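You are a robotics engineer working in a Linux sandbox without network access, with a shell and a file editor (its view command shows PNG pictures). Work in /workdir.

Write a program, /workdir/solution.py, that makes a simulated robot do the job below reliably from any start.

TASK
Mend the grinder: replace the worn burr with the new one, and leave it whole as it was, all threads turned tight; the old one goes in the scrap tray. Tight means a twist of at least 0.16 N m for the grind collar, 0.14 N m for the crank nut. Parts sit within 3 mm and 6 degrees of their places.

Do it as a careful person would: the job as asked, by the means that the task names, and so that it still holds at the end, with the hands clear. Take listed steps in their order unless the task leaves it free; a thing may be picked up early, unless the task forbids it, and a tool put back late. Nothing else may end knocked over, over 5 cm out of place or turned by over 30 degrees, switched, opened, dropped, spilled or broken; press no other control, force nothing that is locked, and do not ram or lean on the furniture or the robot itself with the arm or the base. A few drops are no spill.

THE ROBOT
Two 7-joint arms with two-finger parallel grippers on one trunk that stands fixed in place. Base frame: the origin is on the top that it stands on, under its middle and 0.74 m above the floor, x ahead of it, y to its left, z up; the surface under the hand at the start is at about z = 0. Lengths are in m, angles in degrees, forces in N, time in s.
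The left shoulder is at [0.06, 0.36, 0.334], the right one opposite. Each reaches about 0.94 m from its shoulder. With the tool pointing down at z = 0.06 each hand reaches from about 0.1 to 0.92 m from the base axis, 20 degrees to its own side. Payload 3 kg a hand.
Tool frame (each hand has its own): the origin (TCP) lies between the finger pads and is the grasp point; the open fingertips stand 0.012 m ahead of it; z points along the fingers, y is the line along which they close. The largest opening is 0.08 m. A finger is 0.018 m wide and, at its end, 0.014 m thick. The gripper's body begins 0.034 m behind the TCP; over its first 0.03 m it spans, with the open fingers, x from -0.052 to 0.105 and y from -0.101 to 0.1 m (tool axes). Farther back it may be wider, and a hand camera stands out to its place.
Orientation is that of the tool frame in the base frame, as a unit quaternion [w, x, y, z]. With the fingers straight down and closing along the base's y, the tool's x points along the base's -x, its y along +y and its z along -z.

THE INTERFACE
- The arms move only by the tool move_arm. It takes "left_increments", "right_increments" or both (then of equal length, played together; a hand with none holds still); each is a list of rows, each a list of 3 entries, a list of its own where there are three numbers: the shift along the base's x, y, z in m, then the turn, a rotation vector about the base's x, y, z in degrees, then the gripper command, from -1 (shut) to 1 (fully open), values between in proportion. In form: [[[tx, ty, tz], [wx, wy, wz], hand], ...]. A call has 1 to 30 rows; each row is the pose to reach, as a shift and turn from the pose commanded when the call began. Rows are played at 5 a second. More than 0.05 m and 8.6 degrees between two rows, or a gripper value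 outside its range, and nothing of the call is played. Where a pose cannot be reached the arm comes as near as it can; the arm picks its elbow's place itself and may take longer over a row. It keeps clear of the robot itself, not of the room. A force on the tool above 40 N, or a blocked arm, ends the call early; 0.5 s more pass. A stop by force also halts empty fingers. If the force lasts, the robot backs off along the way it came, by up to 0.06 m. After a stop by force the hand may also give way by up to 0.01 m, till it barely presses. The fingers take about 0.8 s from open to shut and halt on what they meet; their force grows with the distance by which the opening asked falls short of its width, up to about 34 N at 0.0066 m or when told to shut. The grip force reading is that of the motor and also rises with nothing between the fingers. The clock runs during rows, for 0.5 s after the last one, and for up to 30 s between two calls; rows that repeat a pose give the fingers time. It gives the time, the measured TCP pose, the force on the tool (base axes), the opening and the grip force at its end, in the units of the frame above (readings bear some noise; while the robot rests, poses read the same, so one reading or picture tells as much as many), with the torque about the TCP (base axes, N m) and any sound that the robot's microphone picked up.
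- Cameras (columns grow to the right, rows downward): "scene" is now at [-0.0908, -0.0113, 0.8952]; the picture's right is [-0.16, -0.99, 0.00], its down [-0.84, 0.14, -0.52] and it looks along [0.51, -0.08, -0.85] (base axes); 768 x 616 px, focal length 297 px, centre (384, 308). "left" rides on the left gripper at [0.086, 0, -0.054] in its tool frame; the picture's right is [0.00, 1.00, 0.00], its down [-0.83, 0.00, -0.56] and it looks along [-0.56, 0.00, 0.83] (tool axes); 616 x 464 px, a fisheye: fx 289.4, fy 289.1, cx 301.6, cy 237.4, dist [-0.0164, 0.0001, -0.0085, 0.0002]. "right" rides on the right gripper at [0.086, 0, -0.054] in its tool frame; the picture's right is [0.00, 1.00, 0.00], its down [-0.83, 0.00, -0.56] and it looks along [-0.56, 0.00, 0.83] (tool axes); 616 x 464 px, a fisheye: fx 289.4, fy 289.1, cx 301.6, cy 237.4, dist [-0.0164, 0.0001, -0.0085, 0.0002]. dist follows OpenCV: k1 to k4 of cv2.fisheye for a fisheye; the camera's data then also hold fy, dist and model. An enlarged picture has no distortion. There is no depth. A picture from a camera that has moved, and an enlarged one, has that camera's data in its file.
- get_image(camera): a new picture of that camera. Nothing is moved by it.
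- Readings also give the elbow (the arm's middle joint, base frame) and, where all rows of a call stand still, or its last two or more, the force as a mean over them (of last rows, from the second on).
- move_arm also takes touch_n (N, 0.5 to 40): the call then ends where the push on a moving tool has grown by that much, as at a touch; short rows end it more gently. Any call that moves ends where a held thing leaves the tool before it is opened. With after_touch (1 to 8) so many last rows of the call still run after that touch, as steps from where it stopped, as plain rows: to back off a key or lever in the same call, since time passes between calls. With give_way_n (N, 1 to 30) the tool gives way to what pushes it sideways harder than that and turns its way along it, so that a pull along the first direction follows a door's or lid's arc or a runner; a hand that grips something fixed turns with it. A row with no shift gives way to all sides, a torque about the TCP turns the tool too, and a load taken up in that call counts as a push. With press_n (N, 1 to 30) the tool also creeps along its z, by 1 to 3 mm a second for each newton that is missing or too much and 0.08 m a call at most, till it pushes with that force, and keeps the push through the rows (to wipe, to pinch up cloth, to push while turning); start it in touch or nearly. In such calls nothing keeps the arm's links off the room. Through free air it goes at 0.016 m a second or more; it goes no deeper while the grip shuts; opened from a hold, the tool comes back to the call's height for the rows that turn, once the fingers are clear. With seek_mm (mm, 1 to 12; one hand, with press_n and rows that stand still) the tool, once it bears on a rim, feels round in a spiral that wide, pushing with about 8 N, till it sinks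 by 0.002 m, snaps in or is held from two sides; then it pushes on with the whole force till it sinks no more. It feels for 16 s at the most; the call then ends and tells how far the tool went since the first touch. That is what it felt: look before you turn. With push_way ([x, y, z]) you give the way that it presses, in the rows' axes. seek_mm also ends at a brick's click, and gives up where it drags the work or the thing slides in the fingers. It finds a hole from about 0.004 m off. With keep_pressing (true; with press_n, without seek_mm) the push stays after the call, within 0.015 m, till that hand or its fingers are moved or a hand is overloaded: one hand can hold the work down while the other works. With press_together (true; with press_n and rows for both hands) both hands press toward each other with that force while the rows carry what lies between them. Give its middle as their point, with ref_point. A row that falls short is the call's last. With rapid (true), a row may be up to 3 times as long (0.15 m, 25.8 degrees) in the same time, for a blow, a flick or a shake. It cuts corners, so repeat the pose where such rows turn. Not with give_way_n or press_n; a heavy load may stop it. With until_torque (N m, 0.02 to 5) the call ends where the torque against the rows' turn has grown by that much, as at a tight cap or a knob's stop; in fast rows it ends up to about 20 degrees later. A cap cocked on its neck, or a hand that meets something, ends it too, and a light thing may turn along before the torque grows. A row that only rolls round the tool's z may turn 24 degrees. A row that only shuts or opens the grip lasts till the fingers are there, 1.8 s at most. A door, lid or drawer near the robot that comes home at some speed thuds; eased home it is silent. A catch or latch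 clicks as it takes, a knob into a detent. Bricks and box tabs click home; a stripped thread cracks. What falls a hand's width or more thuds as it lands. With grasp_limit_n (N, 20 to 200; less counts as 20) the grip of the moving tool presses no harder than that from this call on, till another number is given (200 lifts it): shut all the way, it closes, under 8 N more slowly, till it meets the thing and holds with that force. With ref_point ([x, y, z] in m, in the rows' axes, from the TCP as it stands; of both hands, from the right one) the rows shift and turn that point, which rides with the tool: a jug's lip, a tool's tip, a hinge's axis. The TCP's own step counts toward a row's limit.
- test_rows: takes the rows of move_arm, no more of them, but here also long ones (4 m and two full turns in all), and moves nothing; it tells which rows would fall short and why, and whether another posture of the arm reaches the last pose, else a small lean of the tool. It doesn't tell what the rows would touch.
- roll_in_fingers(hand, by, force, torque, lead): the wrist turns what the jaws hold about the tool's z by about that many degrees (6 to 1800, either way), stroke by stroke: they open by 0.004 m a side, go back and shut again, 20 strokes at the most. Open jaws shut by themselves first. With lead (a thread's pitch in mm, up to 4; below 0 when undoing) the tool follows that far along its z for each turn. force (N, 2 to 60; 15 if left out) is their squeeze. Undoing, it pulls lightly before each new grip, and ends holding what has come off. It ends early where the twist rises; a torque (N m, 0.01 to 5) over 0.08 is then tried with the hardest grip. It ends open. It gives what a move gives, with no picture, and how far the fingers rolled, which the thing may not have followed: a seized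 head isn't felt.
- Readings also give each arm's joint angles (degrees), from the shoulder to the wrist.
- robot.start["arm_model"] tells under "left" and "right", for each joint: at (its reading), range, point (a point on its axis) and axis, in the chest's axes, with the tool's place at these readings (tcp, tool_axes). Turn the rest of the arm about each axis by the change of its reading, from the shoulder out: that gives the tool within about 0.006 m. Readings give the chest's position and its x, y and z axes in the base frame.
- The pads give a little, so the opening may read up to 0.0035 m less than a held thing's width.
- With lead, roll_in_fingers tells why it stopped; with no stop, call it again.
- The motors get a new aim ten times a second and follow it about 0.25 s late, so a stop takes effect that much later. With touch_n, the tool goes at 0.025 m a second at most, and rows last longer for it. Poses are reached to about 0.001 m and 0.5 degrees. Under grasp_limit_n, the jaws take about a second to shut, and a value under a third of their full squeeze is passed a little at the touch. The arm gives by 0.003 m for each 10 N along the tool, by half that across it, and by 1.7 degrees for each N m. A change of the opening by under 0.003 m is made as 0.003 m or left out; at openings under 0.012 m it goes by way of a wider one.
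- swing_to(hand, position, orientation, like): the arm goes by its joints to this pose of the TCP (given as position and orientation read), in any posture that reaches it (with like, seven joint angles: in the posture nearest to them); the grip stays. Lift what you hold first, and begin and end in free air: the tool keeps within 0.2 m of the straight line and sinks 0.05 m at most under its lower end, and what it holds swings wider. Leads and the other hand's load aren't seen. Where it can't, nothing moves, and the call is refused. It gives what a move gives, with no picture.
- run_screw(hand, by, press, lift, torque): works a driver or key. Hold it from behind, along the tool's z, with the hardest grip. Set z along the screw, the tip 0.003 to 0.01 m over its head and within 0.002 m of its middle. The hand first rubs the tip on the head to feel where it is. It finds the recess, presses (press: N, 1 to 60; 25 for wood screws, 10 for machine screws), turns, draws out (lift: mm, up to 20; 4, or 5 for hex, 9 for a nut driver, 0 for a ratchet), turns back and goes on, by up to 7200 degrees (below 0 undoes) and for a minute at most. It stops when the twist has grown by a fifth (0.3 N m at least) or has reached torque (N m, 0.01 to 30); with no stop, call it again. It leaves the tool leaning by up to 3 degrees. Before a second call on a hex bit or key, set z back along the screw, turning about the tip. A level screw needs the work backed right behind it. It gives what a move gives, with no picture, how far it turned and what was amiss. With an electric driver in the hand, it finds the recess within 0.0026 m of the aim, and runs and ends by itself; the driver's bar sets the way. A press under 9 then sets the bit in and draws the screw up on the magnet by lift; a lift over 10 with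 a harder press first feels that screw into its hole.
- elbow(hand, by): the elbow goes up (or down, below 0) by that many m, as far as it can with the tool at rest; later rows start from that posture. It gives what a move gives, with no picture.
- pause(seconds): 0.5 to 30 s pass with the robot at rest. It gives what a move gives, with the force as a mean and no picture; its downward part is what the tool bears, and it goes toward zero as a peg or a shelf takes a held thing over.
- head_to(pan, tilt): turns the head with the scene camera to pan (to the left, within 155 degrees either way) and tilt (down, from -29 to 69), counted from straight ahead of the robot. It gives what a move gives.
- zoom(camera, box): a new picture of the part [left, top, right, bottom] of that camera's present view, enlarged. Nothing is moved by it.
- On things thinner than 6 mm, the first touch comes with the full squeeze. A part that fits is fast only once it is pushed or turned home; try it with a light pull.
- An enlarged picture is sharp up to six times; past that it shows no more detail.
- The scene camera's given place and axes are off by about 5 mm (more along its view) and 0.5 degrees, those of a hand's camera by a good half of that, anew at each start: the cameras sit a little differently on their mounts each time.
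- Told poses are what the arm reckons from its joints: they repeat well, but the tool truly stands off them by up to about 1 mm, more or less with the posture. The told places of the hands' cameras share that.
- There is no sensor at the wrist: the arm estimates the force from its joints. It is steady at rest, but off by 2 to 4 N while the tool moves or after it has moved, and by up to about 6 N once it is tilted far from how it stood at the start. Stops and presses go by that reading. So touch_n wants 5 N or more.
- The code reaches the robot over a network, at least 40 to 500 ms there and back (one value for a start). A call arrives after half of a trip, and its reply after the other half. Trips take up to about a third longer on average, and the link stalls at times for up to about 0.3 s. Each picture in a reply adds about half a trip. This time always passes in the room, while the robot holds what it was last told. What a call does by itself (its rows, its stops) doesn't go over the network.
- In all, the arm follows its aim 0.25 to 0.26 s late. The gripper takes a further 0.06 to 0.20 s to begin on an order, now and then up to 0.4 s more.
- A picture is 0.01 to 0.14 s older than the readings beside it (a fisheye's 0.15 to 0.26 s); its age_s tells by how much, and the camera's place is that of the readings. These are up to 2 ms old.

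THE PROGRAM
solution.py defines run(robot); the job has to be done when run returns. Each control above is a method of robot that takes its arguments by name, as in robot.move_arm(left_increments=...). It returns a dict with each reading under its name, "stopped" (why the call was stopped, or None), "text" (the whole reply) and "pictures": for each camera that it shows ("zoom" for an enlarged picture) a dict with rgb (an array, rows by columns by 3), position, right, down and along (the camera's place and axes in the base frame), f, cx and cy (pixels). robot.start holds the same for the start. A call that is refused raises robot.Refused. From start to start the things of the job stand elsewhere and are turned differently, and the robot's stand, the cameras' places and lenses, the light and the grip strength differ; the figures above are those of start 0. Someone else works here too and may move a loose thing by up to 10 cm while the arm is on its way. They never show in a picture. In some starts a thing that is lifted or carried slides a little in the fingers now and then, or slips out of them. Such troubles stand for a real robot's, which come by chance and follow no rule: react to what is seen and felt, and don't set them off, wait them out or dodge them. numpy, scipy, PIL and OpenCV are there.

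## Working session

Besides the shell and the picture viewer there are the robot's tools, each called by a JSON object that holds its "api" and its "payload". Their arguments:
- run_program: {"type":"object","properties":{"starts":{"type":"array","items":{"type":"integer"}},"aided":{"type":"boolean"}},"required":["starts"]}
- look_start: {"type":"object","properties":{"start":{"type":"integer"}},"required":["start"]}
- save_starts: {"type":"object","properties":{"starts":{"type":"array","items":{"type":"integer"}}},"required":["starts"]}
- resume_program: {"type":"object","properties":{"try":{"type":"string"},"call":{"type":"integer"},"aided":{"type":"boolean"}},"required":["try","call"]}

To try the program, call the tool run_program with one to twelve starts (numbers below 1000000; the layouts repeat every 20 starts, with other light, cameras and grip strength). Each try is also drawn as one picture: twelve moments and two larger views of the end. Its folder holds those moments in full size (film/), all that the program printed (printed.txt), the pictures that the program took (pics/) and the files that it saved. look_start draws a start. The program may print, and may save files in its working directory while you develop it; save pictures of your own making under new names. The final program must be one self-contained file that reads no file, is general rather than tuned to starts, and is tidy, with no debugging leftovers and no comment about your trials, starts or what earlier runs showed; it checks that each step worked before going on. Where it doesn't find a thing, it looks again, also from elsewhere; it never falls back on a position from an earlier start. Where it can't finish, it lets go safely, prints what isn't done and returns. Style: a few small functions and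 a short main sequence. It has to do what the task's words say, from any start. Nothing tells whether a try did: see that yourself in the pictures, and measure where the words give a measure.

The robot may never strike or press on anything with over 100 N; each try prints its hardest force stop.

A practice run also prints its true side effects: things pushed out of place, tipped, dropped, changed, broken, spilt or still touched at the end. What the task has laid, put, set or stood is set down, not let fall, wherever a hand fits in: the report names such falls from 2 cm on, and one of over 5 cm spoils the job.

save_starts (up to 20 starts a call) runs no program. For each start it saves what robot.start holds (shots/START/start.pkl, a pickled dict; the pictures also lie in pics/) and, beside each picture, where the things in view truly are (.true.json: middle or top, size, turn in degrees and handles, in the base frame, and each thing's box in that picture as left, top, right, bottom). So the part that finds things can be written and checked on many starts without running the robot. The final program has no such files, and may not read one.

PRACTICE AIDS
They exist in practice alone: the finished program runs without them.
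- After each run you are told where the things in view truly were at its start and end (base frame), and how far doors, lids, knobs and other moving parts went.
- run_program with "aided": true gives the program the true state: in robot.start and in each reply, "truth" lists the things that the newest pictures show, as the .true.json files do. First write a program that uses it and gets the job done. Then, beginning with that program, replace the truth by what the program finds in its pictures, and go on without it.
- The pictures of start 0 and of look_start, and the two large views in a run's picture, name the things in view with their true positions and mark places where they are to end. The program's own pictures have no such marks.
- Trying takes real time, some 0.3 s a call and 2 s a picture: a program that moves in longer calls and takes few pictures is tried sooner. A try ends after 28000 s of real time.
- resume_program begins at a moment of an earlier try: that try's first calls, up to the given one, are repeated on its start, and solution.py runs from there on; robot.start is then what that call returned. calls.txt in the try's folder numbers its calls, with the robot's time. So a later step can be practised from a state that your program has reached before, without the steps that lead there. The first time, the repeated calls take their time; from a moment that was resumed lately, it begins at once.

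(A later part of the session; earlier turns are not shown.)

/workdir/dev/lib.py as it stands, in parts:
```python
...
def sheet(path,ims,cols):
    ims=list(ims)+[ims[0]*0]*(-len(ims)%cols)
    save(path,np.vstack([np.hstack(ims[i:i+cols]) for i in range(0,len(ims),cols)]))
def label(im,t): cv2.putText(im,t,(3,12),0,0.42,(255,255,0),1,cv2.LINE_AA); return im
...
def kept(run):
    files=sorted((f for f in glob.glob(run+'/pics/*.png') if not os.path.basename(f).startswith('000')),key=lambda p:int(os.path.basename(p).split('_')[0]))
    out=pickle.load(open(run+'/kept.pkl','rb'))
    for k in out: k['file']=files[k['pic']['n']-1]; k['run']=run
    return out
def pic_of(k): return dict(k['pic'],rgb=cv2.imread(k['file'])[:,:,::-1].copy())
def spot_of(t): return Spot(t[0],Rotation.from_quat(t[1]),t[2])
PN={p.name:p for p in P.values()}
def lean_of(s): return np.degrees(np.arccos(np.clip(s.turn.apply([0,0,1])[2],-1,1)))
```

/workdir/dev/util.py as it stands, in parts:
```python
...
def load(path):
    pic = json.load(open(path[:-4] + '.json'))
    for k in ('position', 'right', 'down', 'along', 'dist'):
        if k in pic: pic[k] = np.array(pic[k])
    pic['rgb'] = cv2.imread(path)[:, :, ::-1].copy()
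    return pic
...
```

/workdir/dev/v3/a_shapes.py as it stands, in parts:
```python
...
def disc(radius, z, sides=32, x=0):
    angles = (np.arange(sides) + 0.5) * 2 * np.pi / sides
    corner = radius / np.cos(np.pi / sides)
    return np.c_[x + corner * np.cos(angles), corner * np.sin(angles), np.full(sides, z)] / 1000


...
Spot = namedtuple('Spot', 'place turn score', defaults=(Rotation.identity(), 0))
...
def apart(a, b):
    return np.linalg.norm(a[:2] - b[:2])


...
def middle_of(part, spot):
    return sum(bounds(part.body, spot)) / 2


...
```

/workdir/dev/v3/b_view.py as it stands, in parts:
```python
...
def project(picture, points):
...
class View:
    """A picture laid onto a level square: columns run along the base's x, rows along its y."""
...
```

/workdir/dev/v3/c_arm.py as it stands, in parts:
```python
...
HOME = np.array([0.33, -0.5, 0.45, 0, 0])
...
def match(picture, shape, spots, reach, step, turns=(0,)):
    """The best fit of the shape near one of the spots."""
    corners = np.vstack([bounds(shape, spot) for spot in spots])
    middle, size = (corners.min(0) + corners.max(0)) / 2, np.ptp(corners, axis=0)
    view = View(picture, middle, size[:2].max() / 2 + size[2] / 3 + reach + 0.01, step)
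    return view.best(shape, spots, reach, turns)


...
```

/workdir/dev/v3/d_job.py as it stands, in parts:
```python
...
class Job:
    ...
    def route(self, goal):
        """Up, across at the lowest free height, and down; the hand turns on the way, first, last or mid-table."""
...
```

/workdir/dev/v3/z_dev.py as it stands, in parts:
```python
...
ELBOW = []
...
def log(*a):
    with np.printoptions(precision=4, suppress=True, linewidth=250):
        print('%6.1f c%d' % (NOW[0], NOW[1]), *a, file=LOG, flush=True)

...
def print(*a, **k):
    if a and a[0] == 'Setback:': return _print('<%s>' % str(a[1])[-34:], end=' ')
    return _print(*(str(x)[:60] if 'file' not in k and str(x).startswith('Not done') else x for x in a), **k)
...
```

```bash
cd /workdir && cat > dev/t32.py <<'E'
import sys,re,numpy as np
run,a,b=sys.argv[1],int(sys.argv[2]),int(sys.argv[3]); last=None; n=0
for l in open('/workdir/runs/%s/log.txt'%run):
    m=re.match(r'\s*[\d.]+ c(\d+)',l)
    if not m or not a<=int(m.group(1))<=b or ' pic ' in l: continue
    if '     test ' in l:
        n+=1
        if n>2: continue
    else:
        if n>2: print('   ... %d failed tests'%n)
        n=0
    print(l.rstrip()[:int(sys.argv[4]) if len(sys.argv)>4 else 200])
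E
python dev/t32.py 026_start73 790 1100; python dev/t32.py 026_start74 640 800; python - <<'E'
import numpy as np
np.set_printoptions(precision=2,suppress=True,linewidth=200)
for r in '73','74','77':
    e=np.load('/workdir/runs/026_start%s/elbow.npy'%r); q=e[:,3:]
    k=np.flatnonzero(abs(q[:,2])>90); print(r,len(q),k[:3],q[-1], q[np.argmax(q[:,6])], q[np.argmin(q[:,6])])
E
```

```text
 839.9 c791      move {} stopped in row 3 (right hand): the arm was blocked (forearm on something ou ['the right forearm leant on something, up to 47 N'] [0.3376 0.2267 0.1883] [ 1.4 -1.4 -0.2] Tz 0.2
 839.9 c791 !! grasp grind collar stopped in row 3 (right hand): the arm was blocked (forearm on something outside); the commanded pose is now the measured one [0.3376 0.2267 0.1883] [250.0653  55.217
 839.9 c791 FLIP failed stopped in row 3 (right hand): the arm was blocked (forearm on something outside); the commanded pose is now the measured one
 839.9 c791 >> free_hand
 843.5 c793 >> locate grind collar
 843.5 c794      test right hand would fall short: row 5, 6, 7, 8 (row 5: joint 2, 7 at its end (1 is at the shoulder); short by 0.074 m and 155.0 degre
 843.5 c795      test right hand would fall short: row 4, 5, 6, 7, 8, 9 (row 4: the arm would meet the other arm; short by 0.0 m and 32.0 degrees; anoth
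   ... 24 failed tests
 843.5 c818    choose 0.078 0.012 -> [0.316, 0.1945, 0.1374, 240.0, 45.0] [0.5s]
 849.9 c825    recognise grind collar [0.336, 0.2292, 0.0] -> Spot([334.7 212.5  28.7] ypr[90. 90. 84.] 0.80) [0.4s] TRUE [[0.336, 0.229, 0.029], -5.0, 90, [-0.01, 0.069]]
 849.9 c827    find grind collar Spot([334.7 212.5  28.7] ypr[90. 90. 84.] 0.80) 0.02 15 -> Spot([335.  212.6  28.7] ypr[76. 90. 85.] 0.87) [0.5s] TRUE [[0.336, 0.229, 0.029], -5.0, 90, [-0.01, 0.069]
 849.9 c827 >> grasp grind collar
 849.9 c828      test right hand would fall short: row 5, 6, 7, 8 (row 5: joint 2, 7 at its end (1 is at the shoulder); short by 0.067 m and 149.0 degre
 849.9 c829      test right hand would fall short: row 5, 6, 7, 8, 9 (row 5: joint 1, 7 at its end (1 is at the shoulder); short by 0.001 m and 101.0 de
   ... 216 failed tests
 849.9 c1043 !! choose 0.078 0.012 the hand cannot get there [0.3163 0.1944 0.1376] [240.  45.]
 849.9 c1043 !! grasp grind collar the hand cannot get there [0.3163 0.1944 0.1376] [240.  45.]
 849.9 c1043 >> free_hand
 875.1 c1045 >> locate grind collar
 875.1 c1046      test right hand would fall short: row 5, 6, 7, 8 (row 5: joint 2, 7 at its end (1 is at the shoulder); short by 0.067 m and 149.0 degre
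 875.1 c1047      test right hand would fall short: row 5, 6, 7, 8, 9 (row 5: joint 1, 7 at its end (1 is at the shoulder); short by 0.001 m and 101.0 de
   ... 24 failed tests
 875.1 c1070    choose 0.078 0.012 -> [0.3165, 0.1949, 0.1374, 240.0, 45.0] [0.6s]
 880.6 c1076    recognise grind collar [0.3365, 0.2296, 0.0] -> Spot([338.3 246.3  28.7] ypr[-53.1  90.  -96. ] 0.80) [0.4s] TRUE [[0.336, 0.229, 0.029], -5.0, 90, [-0.01, 0.069]]
 880.6 c1078    find grind collar Spot([338.3 246.3  28.7] ypr[-53.1  90.  -96. ] 0.80) 0.02 15 -> Spot([338.1 246.4  28.7] ypr[-63.4  90.  -95. ] 0.86) [0.5s] TRUE [[0.336, 0.229, 0.029], -5.0, 90, [
 880.6 c1078 >> grasp grind collar
 880.6 c1079      test right hand would fall short: row 5, 6, 7, 8 (row 5: joint 2, 7 at its end (1 is at the shoulder); short by 0.067 m and 149.0 degre
 880.6 c1080      test right hand would fall short: row 5, 6, 7, 8, 9 (row 5: joint 1, 7 at its end (1 is at the shoulder); short by 0.001 m and 101.0 de
 934.9 c646    recognise grind collar [0.262, 0.2535, 0.0] -> Spot([266.3 237.8  28.7] ypr[135.  90. 112.] 0.88) [0.3s] TRUE [[0.261, 0.253, 0.029], 22.0, 90, [-0.007, 0.065]]
 934.9 c648    find grind collar Spot([266.3 237.8  28.7] ypr[135.  90. 112.] 0.88) 0.02 15 -> Spot([266.4 237.8  28.7] ypr[135.  90. 112.] 0.65) [0.6s] TRUE [[0.261, 0.253, 0.029], 22.0, 90, [-0.007,
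 934.9 c648 >> grasp grind collar
 934.9 c649      test right hand would fall short: row 2, 3, 4, 5, 6 (row 2: the arm is stretched; short by 0.001 m and 8.0 degrees; another posture of
 934.9 c650      test right hand would fall short: row 2, 3, 4, 5, 6 (row 2: the arm is stretched; short by 0.002 m and 9.0 degrees; another posture of
   ... 3 failed tests
 934.9 c652    choose 0.078 0.012 -> [0.2604, 0.2503, 0.031, 277.0, 55.0] [0.1s]
 934.9 c653      test right hand would fall short: row 2, 3, 4, 5, 6 (row 2: the arm is stretched; short by 0.001 m and 8.0 degrees; another posture of
 934.9 c654      test right hand would fall short: row 2, 3, 4, 5, 6 (row 2: the arm is stretched; short by 0.002 m and 9.0 degrees; another posture of
   ... 3 failed tests
 957.5 c661 !! grasp grind collar the arm fell short [0.2683 0.2305 0.2379] [277.221  54.957]
 957.5 c661 FLIP failed the arm fell short
 957.5 c661 >> free_hand
 961.6 c663 >> locate grind collar
 961.6 c664      test right hand would fall short: row 1, 5, 6, 7, 8 (row 1: joint 1, 2 at its end (1 is at the shoulder); short by 0.17 m and 0.0 degre
 961.6 c665      test right hand would fall short: row 1, 4, 5, 6, 7, 8, 9 (row 1: joint 1, 2 at its end (1 is at the shoulder); short by 0.17 m and 0.0
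   ... 80 failed tests
 961.6 c744    choose 0.078 0.012 -> [0.26, 0.2135, 0.1374, 270.0, 45.0] [1.2s]
 995.5 c751    recognise grind collar [0.26, 0.2535, 0.0] -> Spot([254.8 269.7  28.7] ypr[-63.4  90.  -68. ] 0.89) [0.3s] TRUE [[0.261, 0.253, 0.029], 22.0, 90, [-0.007, 0.065]]
 995.5 c753    find grind collar Spot([254.8 269.7  28.7] ypr[-63.4  90.  -68. ] 0.89) 0.02 15 -> Spot([254.6 269.6  28.7] ypr[-63.4  90.  -68. ] 0.78) [0.5s] TRUE [[0.261, 0.253, 0.029], 22.0, 90, [-
 995.5 c753 >> grasp grind collar
 995.5 c754      test right hand would fall short: row 5, 6, 7, 8 (row 5: joint 2, 7 at its end (1 is at the shoulder); short by 0.071 m and 151.0 degre
 995.5 c755      test right hand would fall short: row 5, 6, 7, 8, 9 (row 5: joint 1, 7 at its end (1 is at the shoulder); short by 0.001 m and 107.0 de
73 623 [432 433 434] [-52.8   9.3  10.1 155.8   4.2  59.9   4.1] [ 30.1 -64.  -52.3 131.5  -5.  120.6  66.3] [ -49.1   18.9   -5.9  153.4   46.2   41.6 -172.2]
74 513 [389 390 391] [117.4 -27.6 -46.1 130.3  -7.5  86.2  39.1] [31.7 38.6 33.2 88.  22.7 75.7 62.6] [ 117.   -78.2  -95.8  158.9  -98.2   32.1 -170.5]
77 644 [124 125 126] [  41.7   60.8   53.5   26.8  -12.2  116.2 -109. ] [ 75.8  50.5 -15.1  97.  -58.3  15.  100. ] [  12.6   -5.5   23.6  146.9    3.5   38.4 -176.6]
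```

```bash
cd /workdir && for x in "74 165 182" "74 498 521" "76 155 168" "76 428 450" "77 180 196" "77 1040 1306" "78 615 633" "78 1150 1172"; do set -- $x; echo "== $1"; python dev/t32.py 026_start$1 $2 $3 215 | grep -v "recognise\|>> locate\|  test \|failed tests" | tail -7; done
```

```text
== 74
 236.1 c167    choose 0.044 0.012 -> [0.2365, 0.1528, 0.0166, 195.0, 55.0] [0.5s]
 262.4 c179      move {'touch_n': 10}  [] [0.2365 0.1531 0.0168] [ 1.7 -1.1  2. ] Tz 0.12 gap 0.0443
 265.8 c181      move {} stopped in row 2 (right hand): the held thing left the tool; the commanded  [] [0.2363 0.1526 0.0665] [ 1.8 -1.3  1.7] Tz -0.04 gap 0.0
 265.8 c181 FLIP failed stopped in row 2 (right hand): the held thing left the tool; the commanded pose is now the measured one
 265.8 c181 >> free_hand
== 74
 671.0 c502    choose 0.078 0.012 -> [0.2373, -0.4999, 0.087, -40.0, 45.0] [0.0s]
 676.7 c511    find hopper Spot([ 236.9 -499.5    0. ] ypr[0. 0. 0.] 0.95) 0.02 15 -> Spot([ 236.9 -499.7    0. ] ypr[0. 0. 0.] 0.94) [0.1s] TRUE [[0.237, -0.5, 0.021], 133.0, 0, [0.0, 0.042]]
 676.7 c511 >> grasp hopper
 676.7 c512    choose 0.078 0.012 -> [0.2369, -0.4997, 0.031, -50.0, 45.0] [0.1s]
 687.8 c518      move {'touch_n': 10}  [] [ 0.2367 -0.4994  0.0309] [-0.2 -1.   0.5] Tz 0.06 gap 0.0778
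 691.0 c520      move {} stopped in row 2 (right hand): the held thing left the tool; the commanded  [] [ 0.2369 -0.4995  0.0809] [-0.6 -1.4 -0.2] Tz -0.08 gap 0.0486
 691.0 c520 >> free_hand
== 76
 202.5 c162      move {'touch_n': 10}  [] [0.4021 0.1803 0.0172] [ 0.4 -0.7  2.3] Tz 0.25 gap 0.0442
 204.8 c164 >> park
 204.8 c165    choose 0.044 0.025 -> [0.3819, 0.1054, 0.0153, 175.3297, -35.0] [3.2s]
 209.2 c167      move {} stopped in row 1 (right hand): the held thing left the tool; the commanded  [] [0.4019 0.1795 0.0663] [-1.3  0.  -0.2] Tz 0.32 gap 0.0
 209.2 c167 !! park  stopped in row 1 (right hand): the held thing left the tool; the commanded pose is now the measured one [0.4019 0.1795 0.0663] [150.2984  54.0511]
 209.2 c167 FLIP failed stopped in row 1 (right hand): the held thing left the tool; the commanded pose is now the measured one
 209.2 c167 >> free_hand
== 76
 480.6 c431    choose 0.077 0.012 -> [0.5266, 0.0783, 0.0638, 120.0, 45.0] [0.0s]
 484.7 c440    find hopper cover Spot([525.3  81.3   0. ] ypr[0. 0. 0.] 0.92) 0.02 15 -> Spot([525.2  81.3   0. ] ypr[0. 0. 0.] 0.93) [0.1s] TRUE [[0.27, 0.0, 0.155], -90.0, 0, [0.145, 0.164]]
 484.7 c440 >> grasp hopper cover
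 484.7 c441    choose 0.077 0.012 -> [0.5252, 0.0813, 0.0205, 60.0, 0.0] [0.1s]
 494.0 c447      move {'touch_n': 10}  [] [0.5249 0.0816 0.02  ] [ 0.7 -1.3 -1.7] Tz 0.11 gap 0.0768
 496.6 c449      move {} stopped in row 2 (right hand): the held thing left the tool; the commanded  [] [0.5248 0.0814 0.0703] [ 1.1 -0.5 -3.1] Tz -0.03 gap 0.0478
 496.6 c449 >> free_hand
== 77
 245.8 c190      move {'touch_n': 10}  [] [0.2885 0.1142 0.0167] [0.9 0.9 4.9] Tz -0.07 gap 0.0442
 248.3 c192 >> park
 248.3 c193    choose 0.044 0.025 -> [0.2629, 0.0811, 0.015, 65.3019, -35.0] [3.3s]
 255.7 c195      move {} stopped in row 8 (right hand): the held thing left the tool; the commanded  [] [0.2732 0.0941 0.0665] [ 2.1  2.7 -0.5] Tz -0.2 gap 0.0
 255.7 c195 !! park  stopped in row 8 (right hand): the held thing left the tool; the commanded pose is now the measured one [0.2732 0.0941 0.0665] [66.9022 -0.5414]
 255.7 c195 FLIP failed stopped in row 8 (right hand): the held thing left the tool; the commanded pose is now the measured one
 255.7 c195 >> free_hand
== 77
1189.0 c1095    landing  -> (0.01729 55) [0.0s]
1189.0 c1303 !! choose 0.062 0.025 the hand cannot get there [0.3582 0.2641 0.0745] [184.5 -35. ]
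1189.0 c1303 !! park  the hand cannot get there [0.3582 0.2641 0.0745] [184.5 -35. ]
1189.0 c1303 >> free_hand
1250.7 c1305      move {} stopped in row 2 (right hand): the held thing left the tool; the commanded  [] [0.3579 0.2651 0.1247] [-0.5 -0.1 -0.8] Tz -0.25 gap 0.0204
1250.7 c1305 !! free_hand  stopped in row 2 (right hand): the held thing left the tool; the commanded pose is now the measured one [0.3579 0.2651 0.1247] [184.3138 -34.6934]
1250.7 c1305 >> free_hand
== 78
 727.2 c623    find hopper Spot([572.4  31.3   0. ] ypr[0. 0. 0.] 0.74) 0.02 15 -> Spot([572.3  31.4   0. ] ypr[0. 0. 0.] 0.73) [0.1s] TRUE [[0.572, 0.032, 0.021], -63.0, 0, [0.0, 0.042]]
 727.2 c623 >> grasp hopper
 727.2 c624    choose 0.078 0.012 -> [0.5706, 0.0343, 0.0303, 120.0, 55.0] [0.0s]
 738.7 c630      move {'touch_n': 10}  [] [0.5703 0.0337 0.0304] [0.1 1.2 3.7] Tz 0.08 gap 0.0775
 742.6 c632      move {} stopped in row 2 (right hand): the held thing left the tool; the commanded  [] [0.5705 0.0337 0.0804] [ 2.  -0.6 -0.7] Tz 0.12 gap 0.0321
 742.6 c632 FLIP failed stopped in row 2 (right hand): the held thing left the tool; the commanded pose is now the measured one
 742.6 c632 >> free_hand
== 78
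1480.5 c1150      move {'touch_n': 10}  [] [ 0.3735 -0.5995  0.0227] [ 1.7 -1.5  1.2] Tz -0.28 gap 0.0622
1484.1 c1152 >> park
1484.1 c1152    landing  -> (0.01828 -35) [0.0s]
1484.1 c1169    choose 0.062 0.025 -> [0.3581, -0.5514, 0.0183, 87.303, -35.0] [2.7s]
1499.1 c1171      move {} stopped in row 21 (right hand): the held thing left the tool; the commanded [] [ 0.3607 -0.5577  0.074 ] [ 0.7 -1.2 -0.4] Tz 0.13 gap 0.0
1499.1 c1171 !! park  stopped in row 21 (right hand): the held thing left the tool; the commanded pose is now the measured one [ 0.3607 -0.5577  0.074 ] [ 62.5107 -21.2509]
1499.1 c1171 >> free_hand
```

```bash
cd /workdir/dev
cat > t33.py <<'E'
from lib import *
ims=[]
for name in sys.argv[1:]:
  for run in sorted(glob.glob('/workdir/runs/026_*')):
    K=[k for k in kept(run) if k['kind']=='recognise' and k['part']==name and k['truth']]
    inv=[k for k in K if k['truth']['tilt']>150 and np.hypot(*(np.array(k['truth']['centre'])[:2]-k['args'][1][:2]))<0.02]
    up=[k for k in K if k['truth']['tilt']<10 and np.hypot(*(np.array(k['truth']['centre'])[:2]-k['args'][1][:2]))<0.02]
    if not inv: continue
    for k in (up[:2]+[up[0]]*2)[:2]+(inv[:4]+[inv[0]]*3)[:4]:
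        p=pic_of(k); c=np.array(k['truth']['centre']); part=PN[name]
        v=View(p,c,part.width*0.85,part.width*1.7/210); im=np.uint8(255*(np.clip(v.rgb,0,255)/255)**0.7)[:210,:210].copy()
        ims.append(label(im,'%s t%d -> %d %.2f'%(run[-2:],k['truth']['tilt'],lean_of(spot_of(k['out'])),k['out'][2])))
sheet('out.png',ims,6)
E
python t33.py "crank nut" "grinding ring" "grind collar" "hopper cover" && echo ok
```

```text
ok
```

View /workdir/dev/out.png

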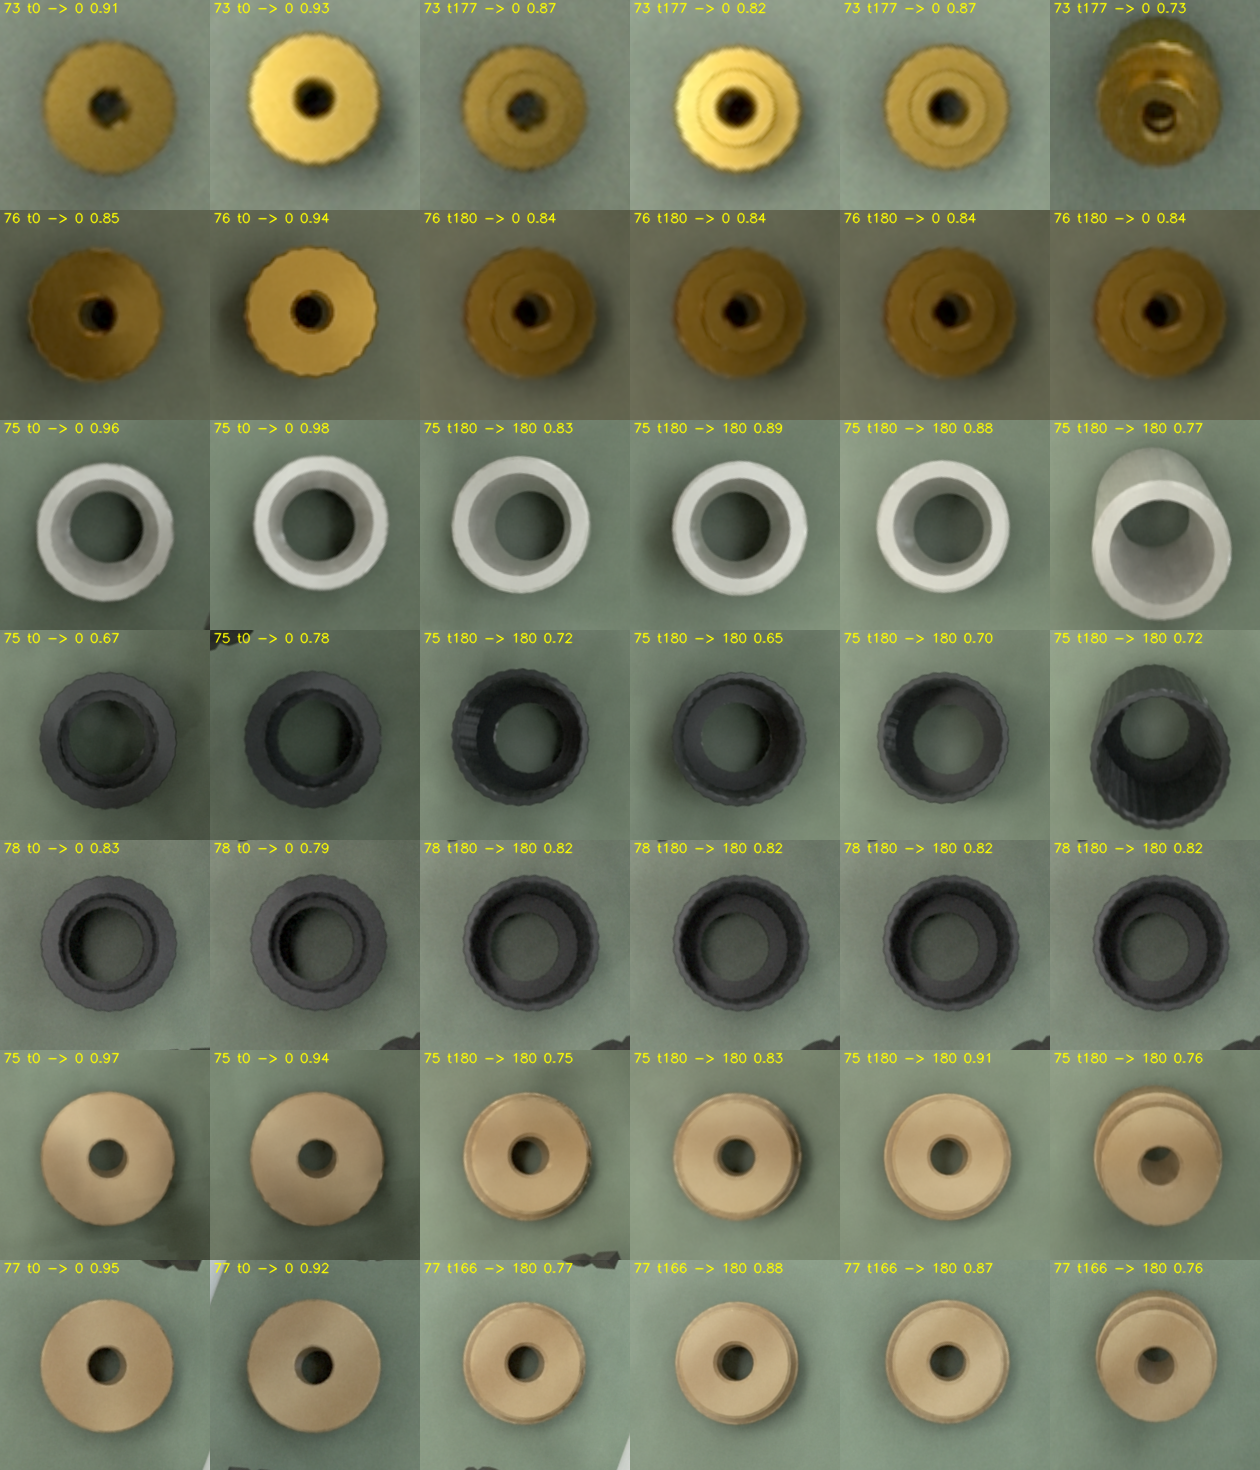

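```bash
cd /workdir/dev && cat > t34.py <<'E'
from lib import *
def samples(name,runs='02[3-9]'):
  for run in sorted(glob.glob('/workdir/runs/%s_*'%runs)):
    if not os.path.exists(run+'/kept.pkl'): continue
    for k in kept(run):
        if k['kind'] in('recognise','find') and k['part']==name and k['truth'] and k['truth']['foot_top_z'][0]<0.003:
            t=k['truth']['tilt']; s=spot_of(k['out'])
            if (t>170 or t<5) and apart(np.array(k['truth']['centre']),middle_of(PN[name],s))<0.004 and np.linalg.norm(k['pic']['position']-k['truth']['centre'])<0.27: yield k,t>90
if __name__=='__main__':
  for name,top in ('grinding ring',0.030),('crank nut',0.0155):
    part=PN[name]; out={0:[],1:[]}
    for k,inv in samples(name,'026'):
        p=pic_of(k); c=middle_of(part,spot_of(k['out']))*[1,1,0]
        if np.degrees(np.arctan2(apart(p['position'],c),p['position'][2]))>14: continue
        s=match(p,[disc(part.width*500,top*1000)] if name[0]=='g' else [disc(3.8,top*1000)],[Spot(c)],0.003,0.00015)
        r=np.arange(2,24,0.1)/1000; a=np.linspace(0,2*np.pi,180,endpoint=False)
        P3=s.place+np.dstack([np.outer(np.cos(a),r),np.outer(np.sin(a),r),np.full((180,len(r)),top)])
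        im=cv2.remap(p['rgb'],project(p,P3).astype(np.float32),None,cv2.INTER_CUBIC).astype(float).sum(2)
        g=abs(np.gradient(im,axis=1)).mean(0); pk=[i for i in range(3,len(r)-3) if g[i]==g[i-3:i+4].max()]
        pk=sorted(sorted(pk,key=lambda i:-g[i])[:4])
        out[int(inv)].append((k['run'][-2:],[(round(r[i]*1000,1),round(g[i],1)) for i in pk]))
    for inv in 0,1:
        print(name,'inverted' if inv else 'upright',len(out[inv]))
        for o in out[inv][::max(1,len(out[inv])//7)][:8]: print('   ',o[0],' '.join('%s(%s)'%x for x in o[1]))
E
python t34.py; python t32.py 026_start75 1000 1691 150 | grep "recognise\|choose 0.062 0.012 -> .*, 0.0[0-3]\|landing\|!!\|RESULT" | sed 's/grinding ring//; s/\[0\.[0-9]s\]//' | tail -48 | cut -c1-170
```

```text
grinding ring upright 43
    73 9.2(4.2) 12.4(8.0) 16.3(25.2) 20.9(34.1)
    73 11.3(5.5) 12.6(10.1) 16.4(41.6) 21.0(53.2)
    75 10.8(5.5) 12.6(9.4) 16.5(27.8) 21.1(45.3)
    77 11.0(10.8) 12.2(13.2) 16.4(31.4) 21.0(44.1)
    78 9.3(3.1) 12.2(6.8) 16.4(17.4) 20.9(25.6)
    79 10.8(11.0) 12.0(9.4) 16.4(33.9) 20.9(38.9)
    79 9.2(4.9) 12.6(10.3) 16.4(36.1) 21.0(47.8)
    80 8.6(3.4) 13.0(8.2) 16.6(24.2) 21.3(36.8)
grinding ring inverted 11
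    75 8.1(3.8) 13.4(4.8) 15.8(32.1) 21.1(42.3)
    75 9.8(6.9) 15.8(42.8) 20.0(12.6) 21.1(41.8)
    75 12.8(4.6) 15.7(42.8) 20.0(9.2) 21.1(42.1)
    75 10.0(6.7) 15.8(40.9) 20.0(12.1) 21.1(38.4)
    75 9.9(7.8) 15.8(65.8) 20.1(18.2) 21.0(68.6)
    75 8.4(3.8) 12.9(3.8) 15.8(23.5) 21.1(26.8)
    75 13.3(5.4) 15.8(45.3) 20.3(14.2) 21.1(62.5)
    75 8.2(3.9) 13.1(3.9) 15.8(25.2) 21.1(30.5)
crank nut upright 63
    73 3.9(13.1) 11.6(5.4) 12.6(5.5) 15.8(1.4)
    74 2.8(11.5) 3.7(18.1) 4.6(7.3) 12.8(5.9)
    75 2.8(8.2) 3.8(12.9) 12.3(6.4) 15.3(1.5)
    77 3.8(18.1) 12.1(13.5) 14.6(1.4) 16.5(1.4)
    78 3.8(13.3) 11.6(12.1) 15.0(1.4) 16.4(1.4)
    79 2.7(6.1) 3.9(10.5) 12.0(4.5) 13.6(1.8)
    80 2.9(12.5) 3.8(12.6) 12.0(8.8) 13.0(5.0)
crank nut inverted 4
    73 3.8(22.1) 7.2(13.2) 7.6(14.6) 12.2(10.8)
    76 2.8(6.5) 3.7(8.0) 12.0(3.6) 12.7(3.6)
    76 3.1(9.0) 3.7(15.4) 7.4(7.2) 11.8(6.8)
    76 2.8(13.7) 3.8(12.6) 7.1(10.3) 8.0(11.3)
1434.8 c1025    recognise  [0.4285, 0.2048, 0.0] -> Spot([411.  213.1  21. ] ypr[-45.  90. -64.] 0.96)  TRUE [[0.417, 0.199, 0.021]
1442.4 c1034    recognise  [0.4175, 0.1997, 0.0] -> Spot([411.  212.7  21. ] ypr[-45.  90. -64.] 0.97)  TRUE [[0.417, 0.199, 0.021]
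1442.4 c1037    choose 0.062 0.012 -> [0.4153, 0.2019, 0.0233, 132.0, 55.0] 
1483.6 c1062    recognise  [0.3807, 0.229, 0.0] -> Spot([380.1 227.   30. ] ypr[180. 180.   0.] 0.83)  TRUE [[0.379, 0.227, 0.015],
1490.9 c1070    recognise  [0.3807, 0.229, 0.0] -> Spot([379.5 227.4  30. ] ypr[180. 180.   0.] 0.89)  TRUE [[0.379, 0.227, 0.015],
1501.9 c1086    recognise  [0.3807, 0.229, 0.0] -> Spot([379.7 227.7  30. ] ypr[180. 180.   0.] 0.88)  TRUE [[0.379, 0.227, 0.015],
1512.4 c1094    recognise  [0.3807, 0.229, 0.0] -> Spot([379.2 226.3  30. ] ypr[180. 180.   0.] 0.77)  TRUE [[0.379, 0.227, 0.015],
1527.2 c1104    recognise  [0.3807, 0.229, 0.0] -> Spot([379.8 227.5  30. ] ypr[180. 180.   0.] 0.89)  TRUE [[0.379, 0.227, 0.015],
1527.2 c1107    choose 0.062 0.012 -> [0.3805, 0.2253, 0.0183, 111.5, -35.0] 
1544.8 c1115    landing  -> (0.02338 55) 
1594.2 c1167    recognise  [0.3788, 0.1795, 0.0] -> Spot([404.8 204.5  21. ] ypr[146.3  90.  160. ] 0.96)  TRUE [[0.39, 0.208, 0.02
1602.4 c1176    recognise  [0.3908, 0.2095, 0.0] -> Spot([376.7 214.3  21. ] ypr[-26.6  90.  -20. ] 0.95)  TRUE [[0.39, 0.208, 0.02
1602.4 c1179    choose 0.062 0.012 -> [0.3929, 0.2082, 0.0243, 159.0, -35.0] 
1620.0 c1187    landing  -> (0.01729 55) 
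1654.7 c1229    recognise  [0.5038, 0.1768, 0.0] -> Spot([504.5 176.1  30. ] ypr[180. 180.   0.] 0.85)  TRUE [[0.504, 0.176, 0.015]
1654.7 c1232    choose 0.062 0.012 -> [0.5046, 0.1739, 0.0183, 97.5, -35.0] 
1672.2 c1240    landing  -> (0.02338 55) 
1709.9 c1273    recognise  [0.2145, -0.5968, 0.0] -> Spot([ 218.2 -611.9   21. ] ypr[ 53.1  90.  102. ] 0.91)  TRUE [[0.215, -0.597
1709.9 c1292    choose 0.062 0.012 -> [0.2157, -0.5997, 0.0241, -77.0, 40.0] 
1732.6 c1300    landing  -> (0.02406 40) 
1773.0 c1335    recognise  [0.4033, 0.2036, 0.0] -> Spot([391.1 211.8  21. ] ypr[-36.9  90.  -22. ] 0.99)  TRUE [[0.404, 0.205, 0.0
1773.0 c1338    choose 0.062 0.012 -> [0.4069, 0.2052, 0.0243, 158.0, -35.0] 
1791.9 c1346    landing  -> (0.01729 55) 
1827.1 c1387    recognise  [0.5038, 0.1768, 0.0] -> Spot([504.4 177.1  30. ] ypr[180. 180.   0.] 0.84)  TRUE [[0.504, 0.177, 0.015]
1827.1 c1390    choose 0.062 0.012 -> [0.5045, 0.1748, 0.0183, 94.0, -35.0] 
1844.9 c1398    landing  -> (0.02338 55) 
1883.0 c1431    recognise  [0.2145, -0.5968, 0.0] -> Spot([ 209.1 -583.4   21. ] ypr[-56.3  90.  -76. ] 0.95)  TRUE [[0.212, -0.598
1883.0 c1434    choose 0.062 0.012 -> [0.2136, -0.6011, 0.0233, -77.0, 55.0] 
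1898.9 c1442    landing  -> (0.01828 -35) 
1942.0 c1471    recognise  [0.527, 0.1292, 0.0] -> Spot([527.8 127.8  30. ] ypr[180. 180.   0.] 0.82)  TRUE [[0.528, 0.129, 0.015],
1942.0 c1474    choose 0.062 0.012 -> [0.5255, 0.1282, 0.0183, -5.0, -35.0] 
1961.4 c1482    landing  -> (0.02338 55) 
2010.8 c1516    recognise  [0.2167, -0.5971, 0.0] -> Spot([ 210.3 -611.2   21. ] ypr[71.6 90.  62. ] 0.96)  TRUE [[0.217, -0.598, 0
2010.8 c1527    choose 0.062 0.012 -> [0.2164, -0.6004, 0.0241, -117.0, 40.0] 
2031.0 c1535    landing  -> (0.02406 40) 
2096.5 c1593    recognise  [0.4033, 0.2036, 0.0] -> Spot([414.7 188.4  21. ] ypr[147.4  90.  158. ] 0.92)  TRUE [[0.4, 0.194, 0.021
2104.7 c1602    recognise  [0.4007, 0.1941, 0.0] -> Spot([415.  188.7  21. ] ypr[147.4  90.  158. ] 0.95)  TRUE [[0.4, 0.194, 0.021
2104.7 c1613    choose 0.062 0.012 -> [0.3979, 0.1955, 0.0233, 158.5, 55.0] 
2124.0 c1621    landing  -> (0.01828 -35) 
2152.1 c1647    recognise  [0.3321, 0.2276, 0.0] -> Spot([331.9 228.2   0. ] ypr[0. 0. 0.] 0.95)  TRUE [[0.331, 0.228, 0.015], 152.
2152.1 c1666    choose 0.062 0.012 -> [0.332, 0.2281, 0.035, 180.0, 45.0] 
2173.9 c1674    landing  -> (0.035 45) 
2194.2 c1691 RESULT  True [180, 0]
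```

```bash
cd /workdir; wc -l dev/v3/*.py; cat dev/build.sh
```

```text
  136 dev/v3/a_shapes.py
  106 dev/v3/b_view.py
  241 dev/v3/c_arm.py
  522 dev/v3/d_job.py
   99 dev/v3/z_dev.py
   26 dev/v3/z_drop.py
   43 dev/v3/z_flip.py
 1173 total
cd /workdir/dev/v3; cat a_shapes.py b_view.py c_arm.py d_job.py "$@" > /workdir/solution.py
```

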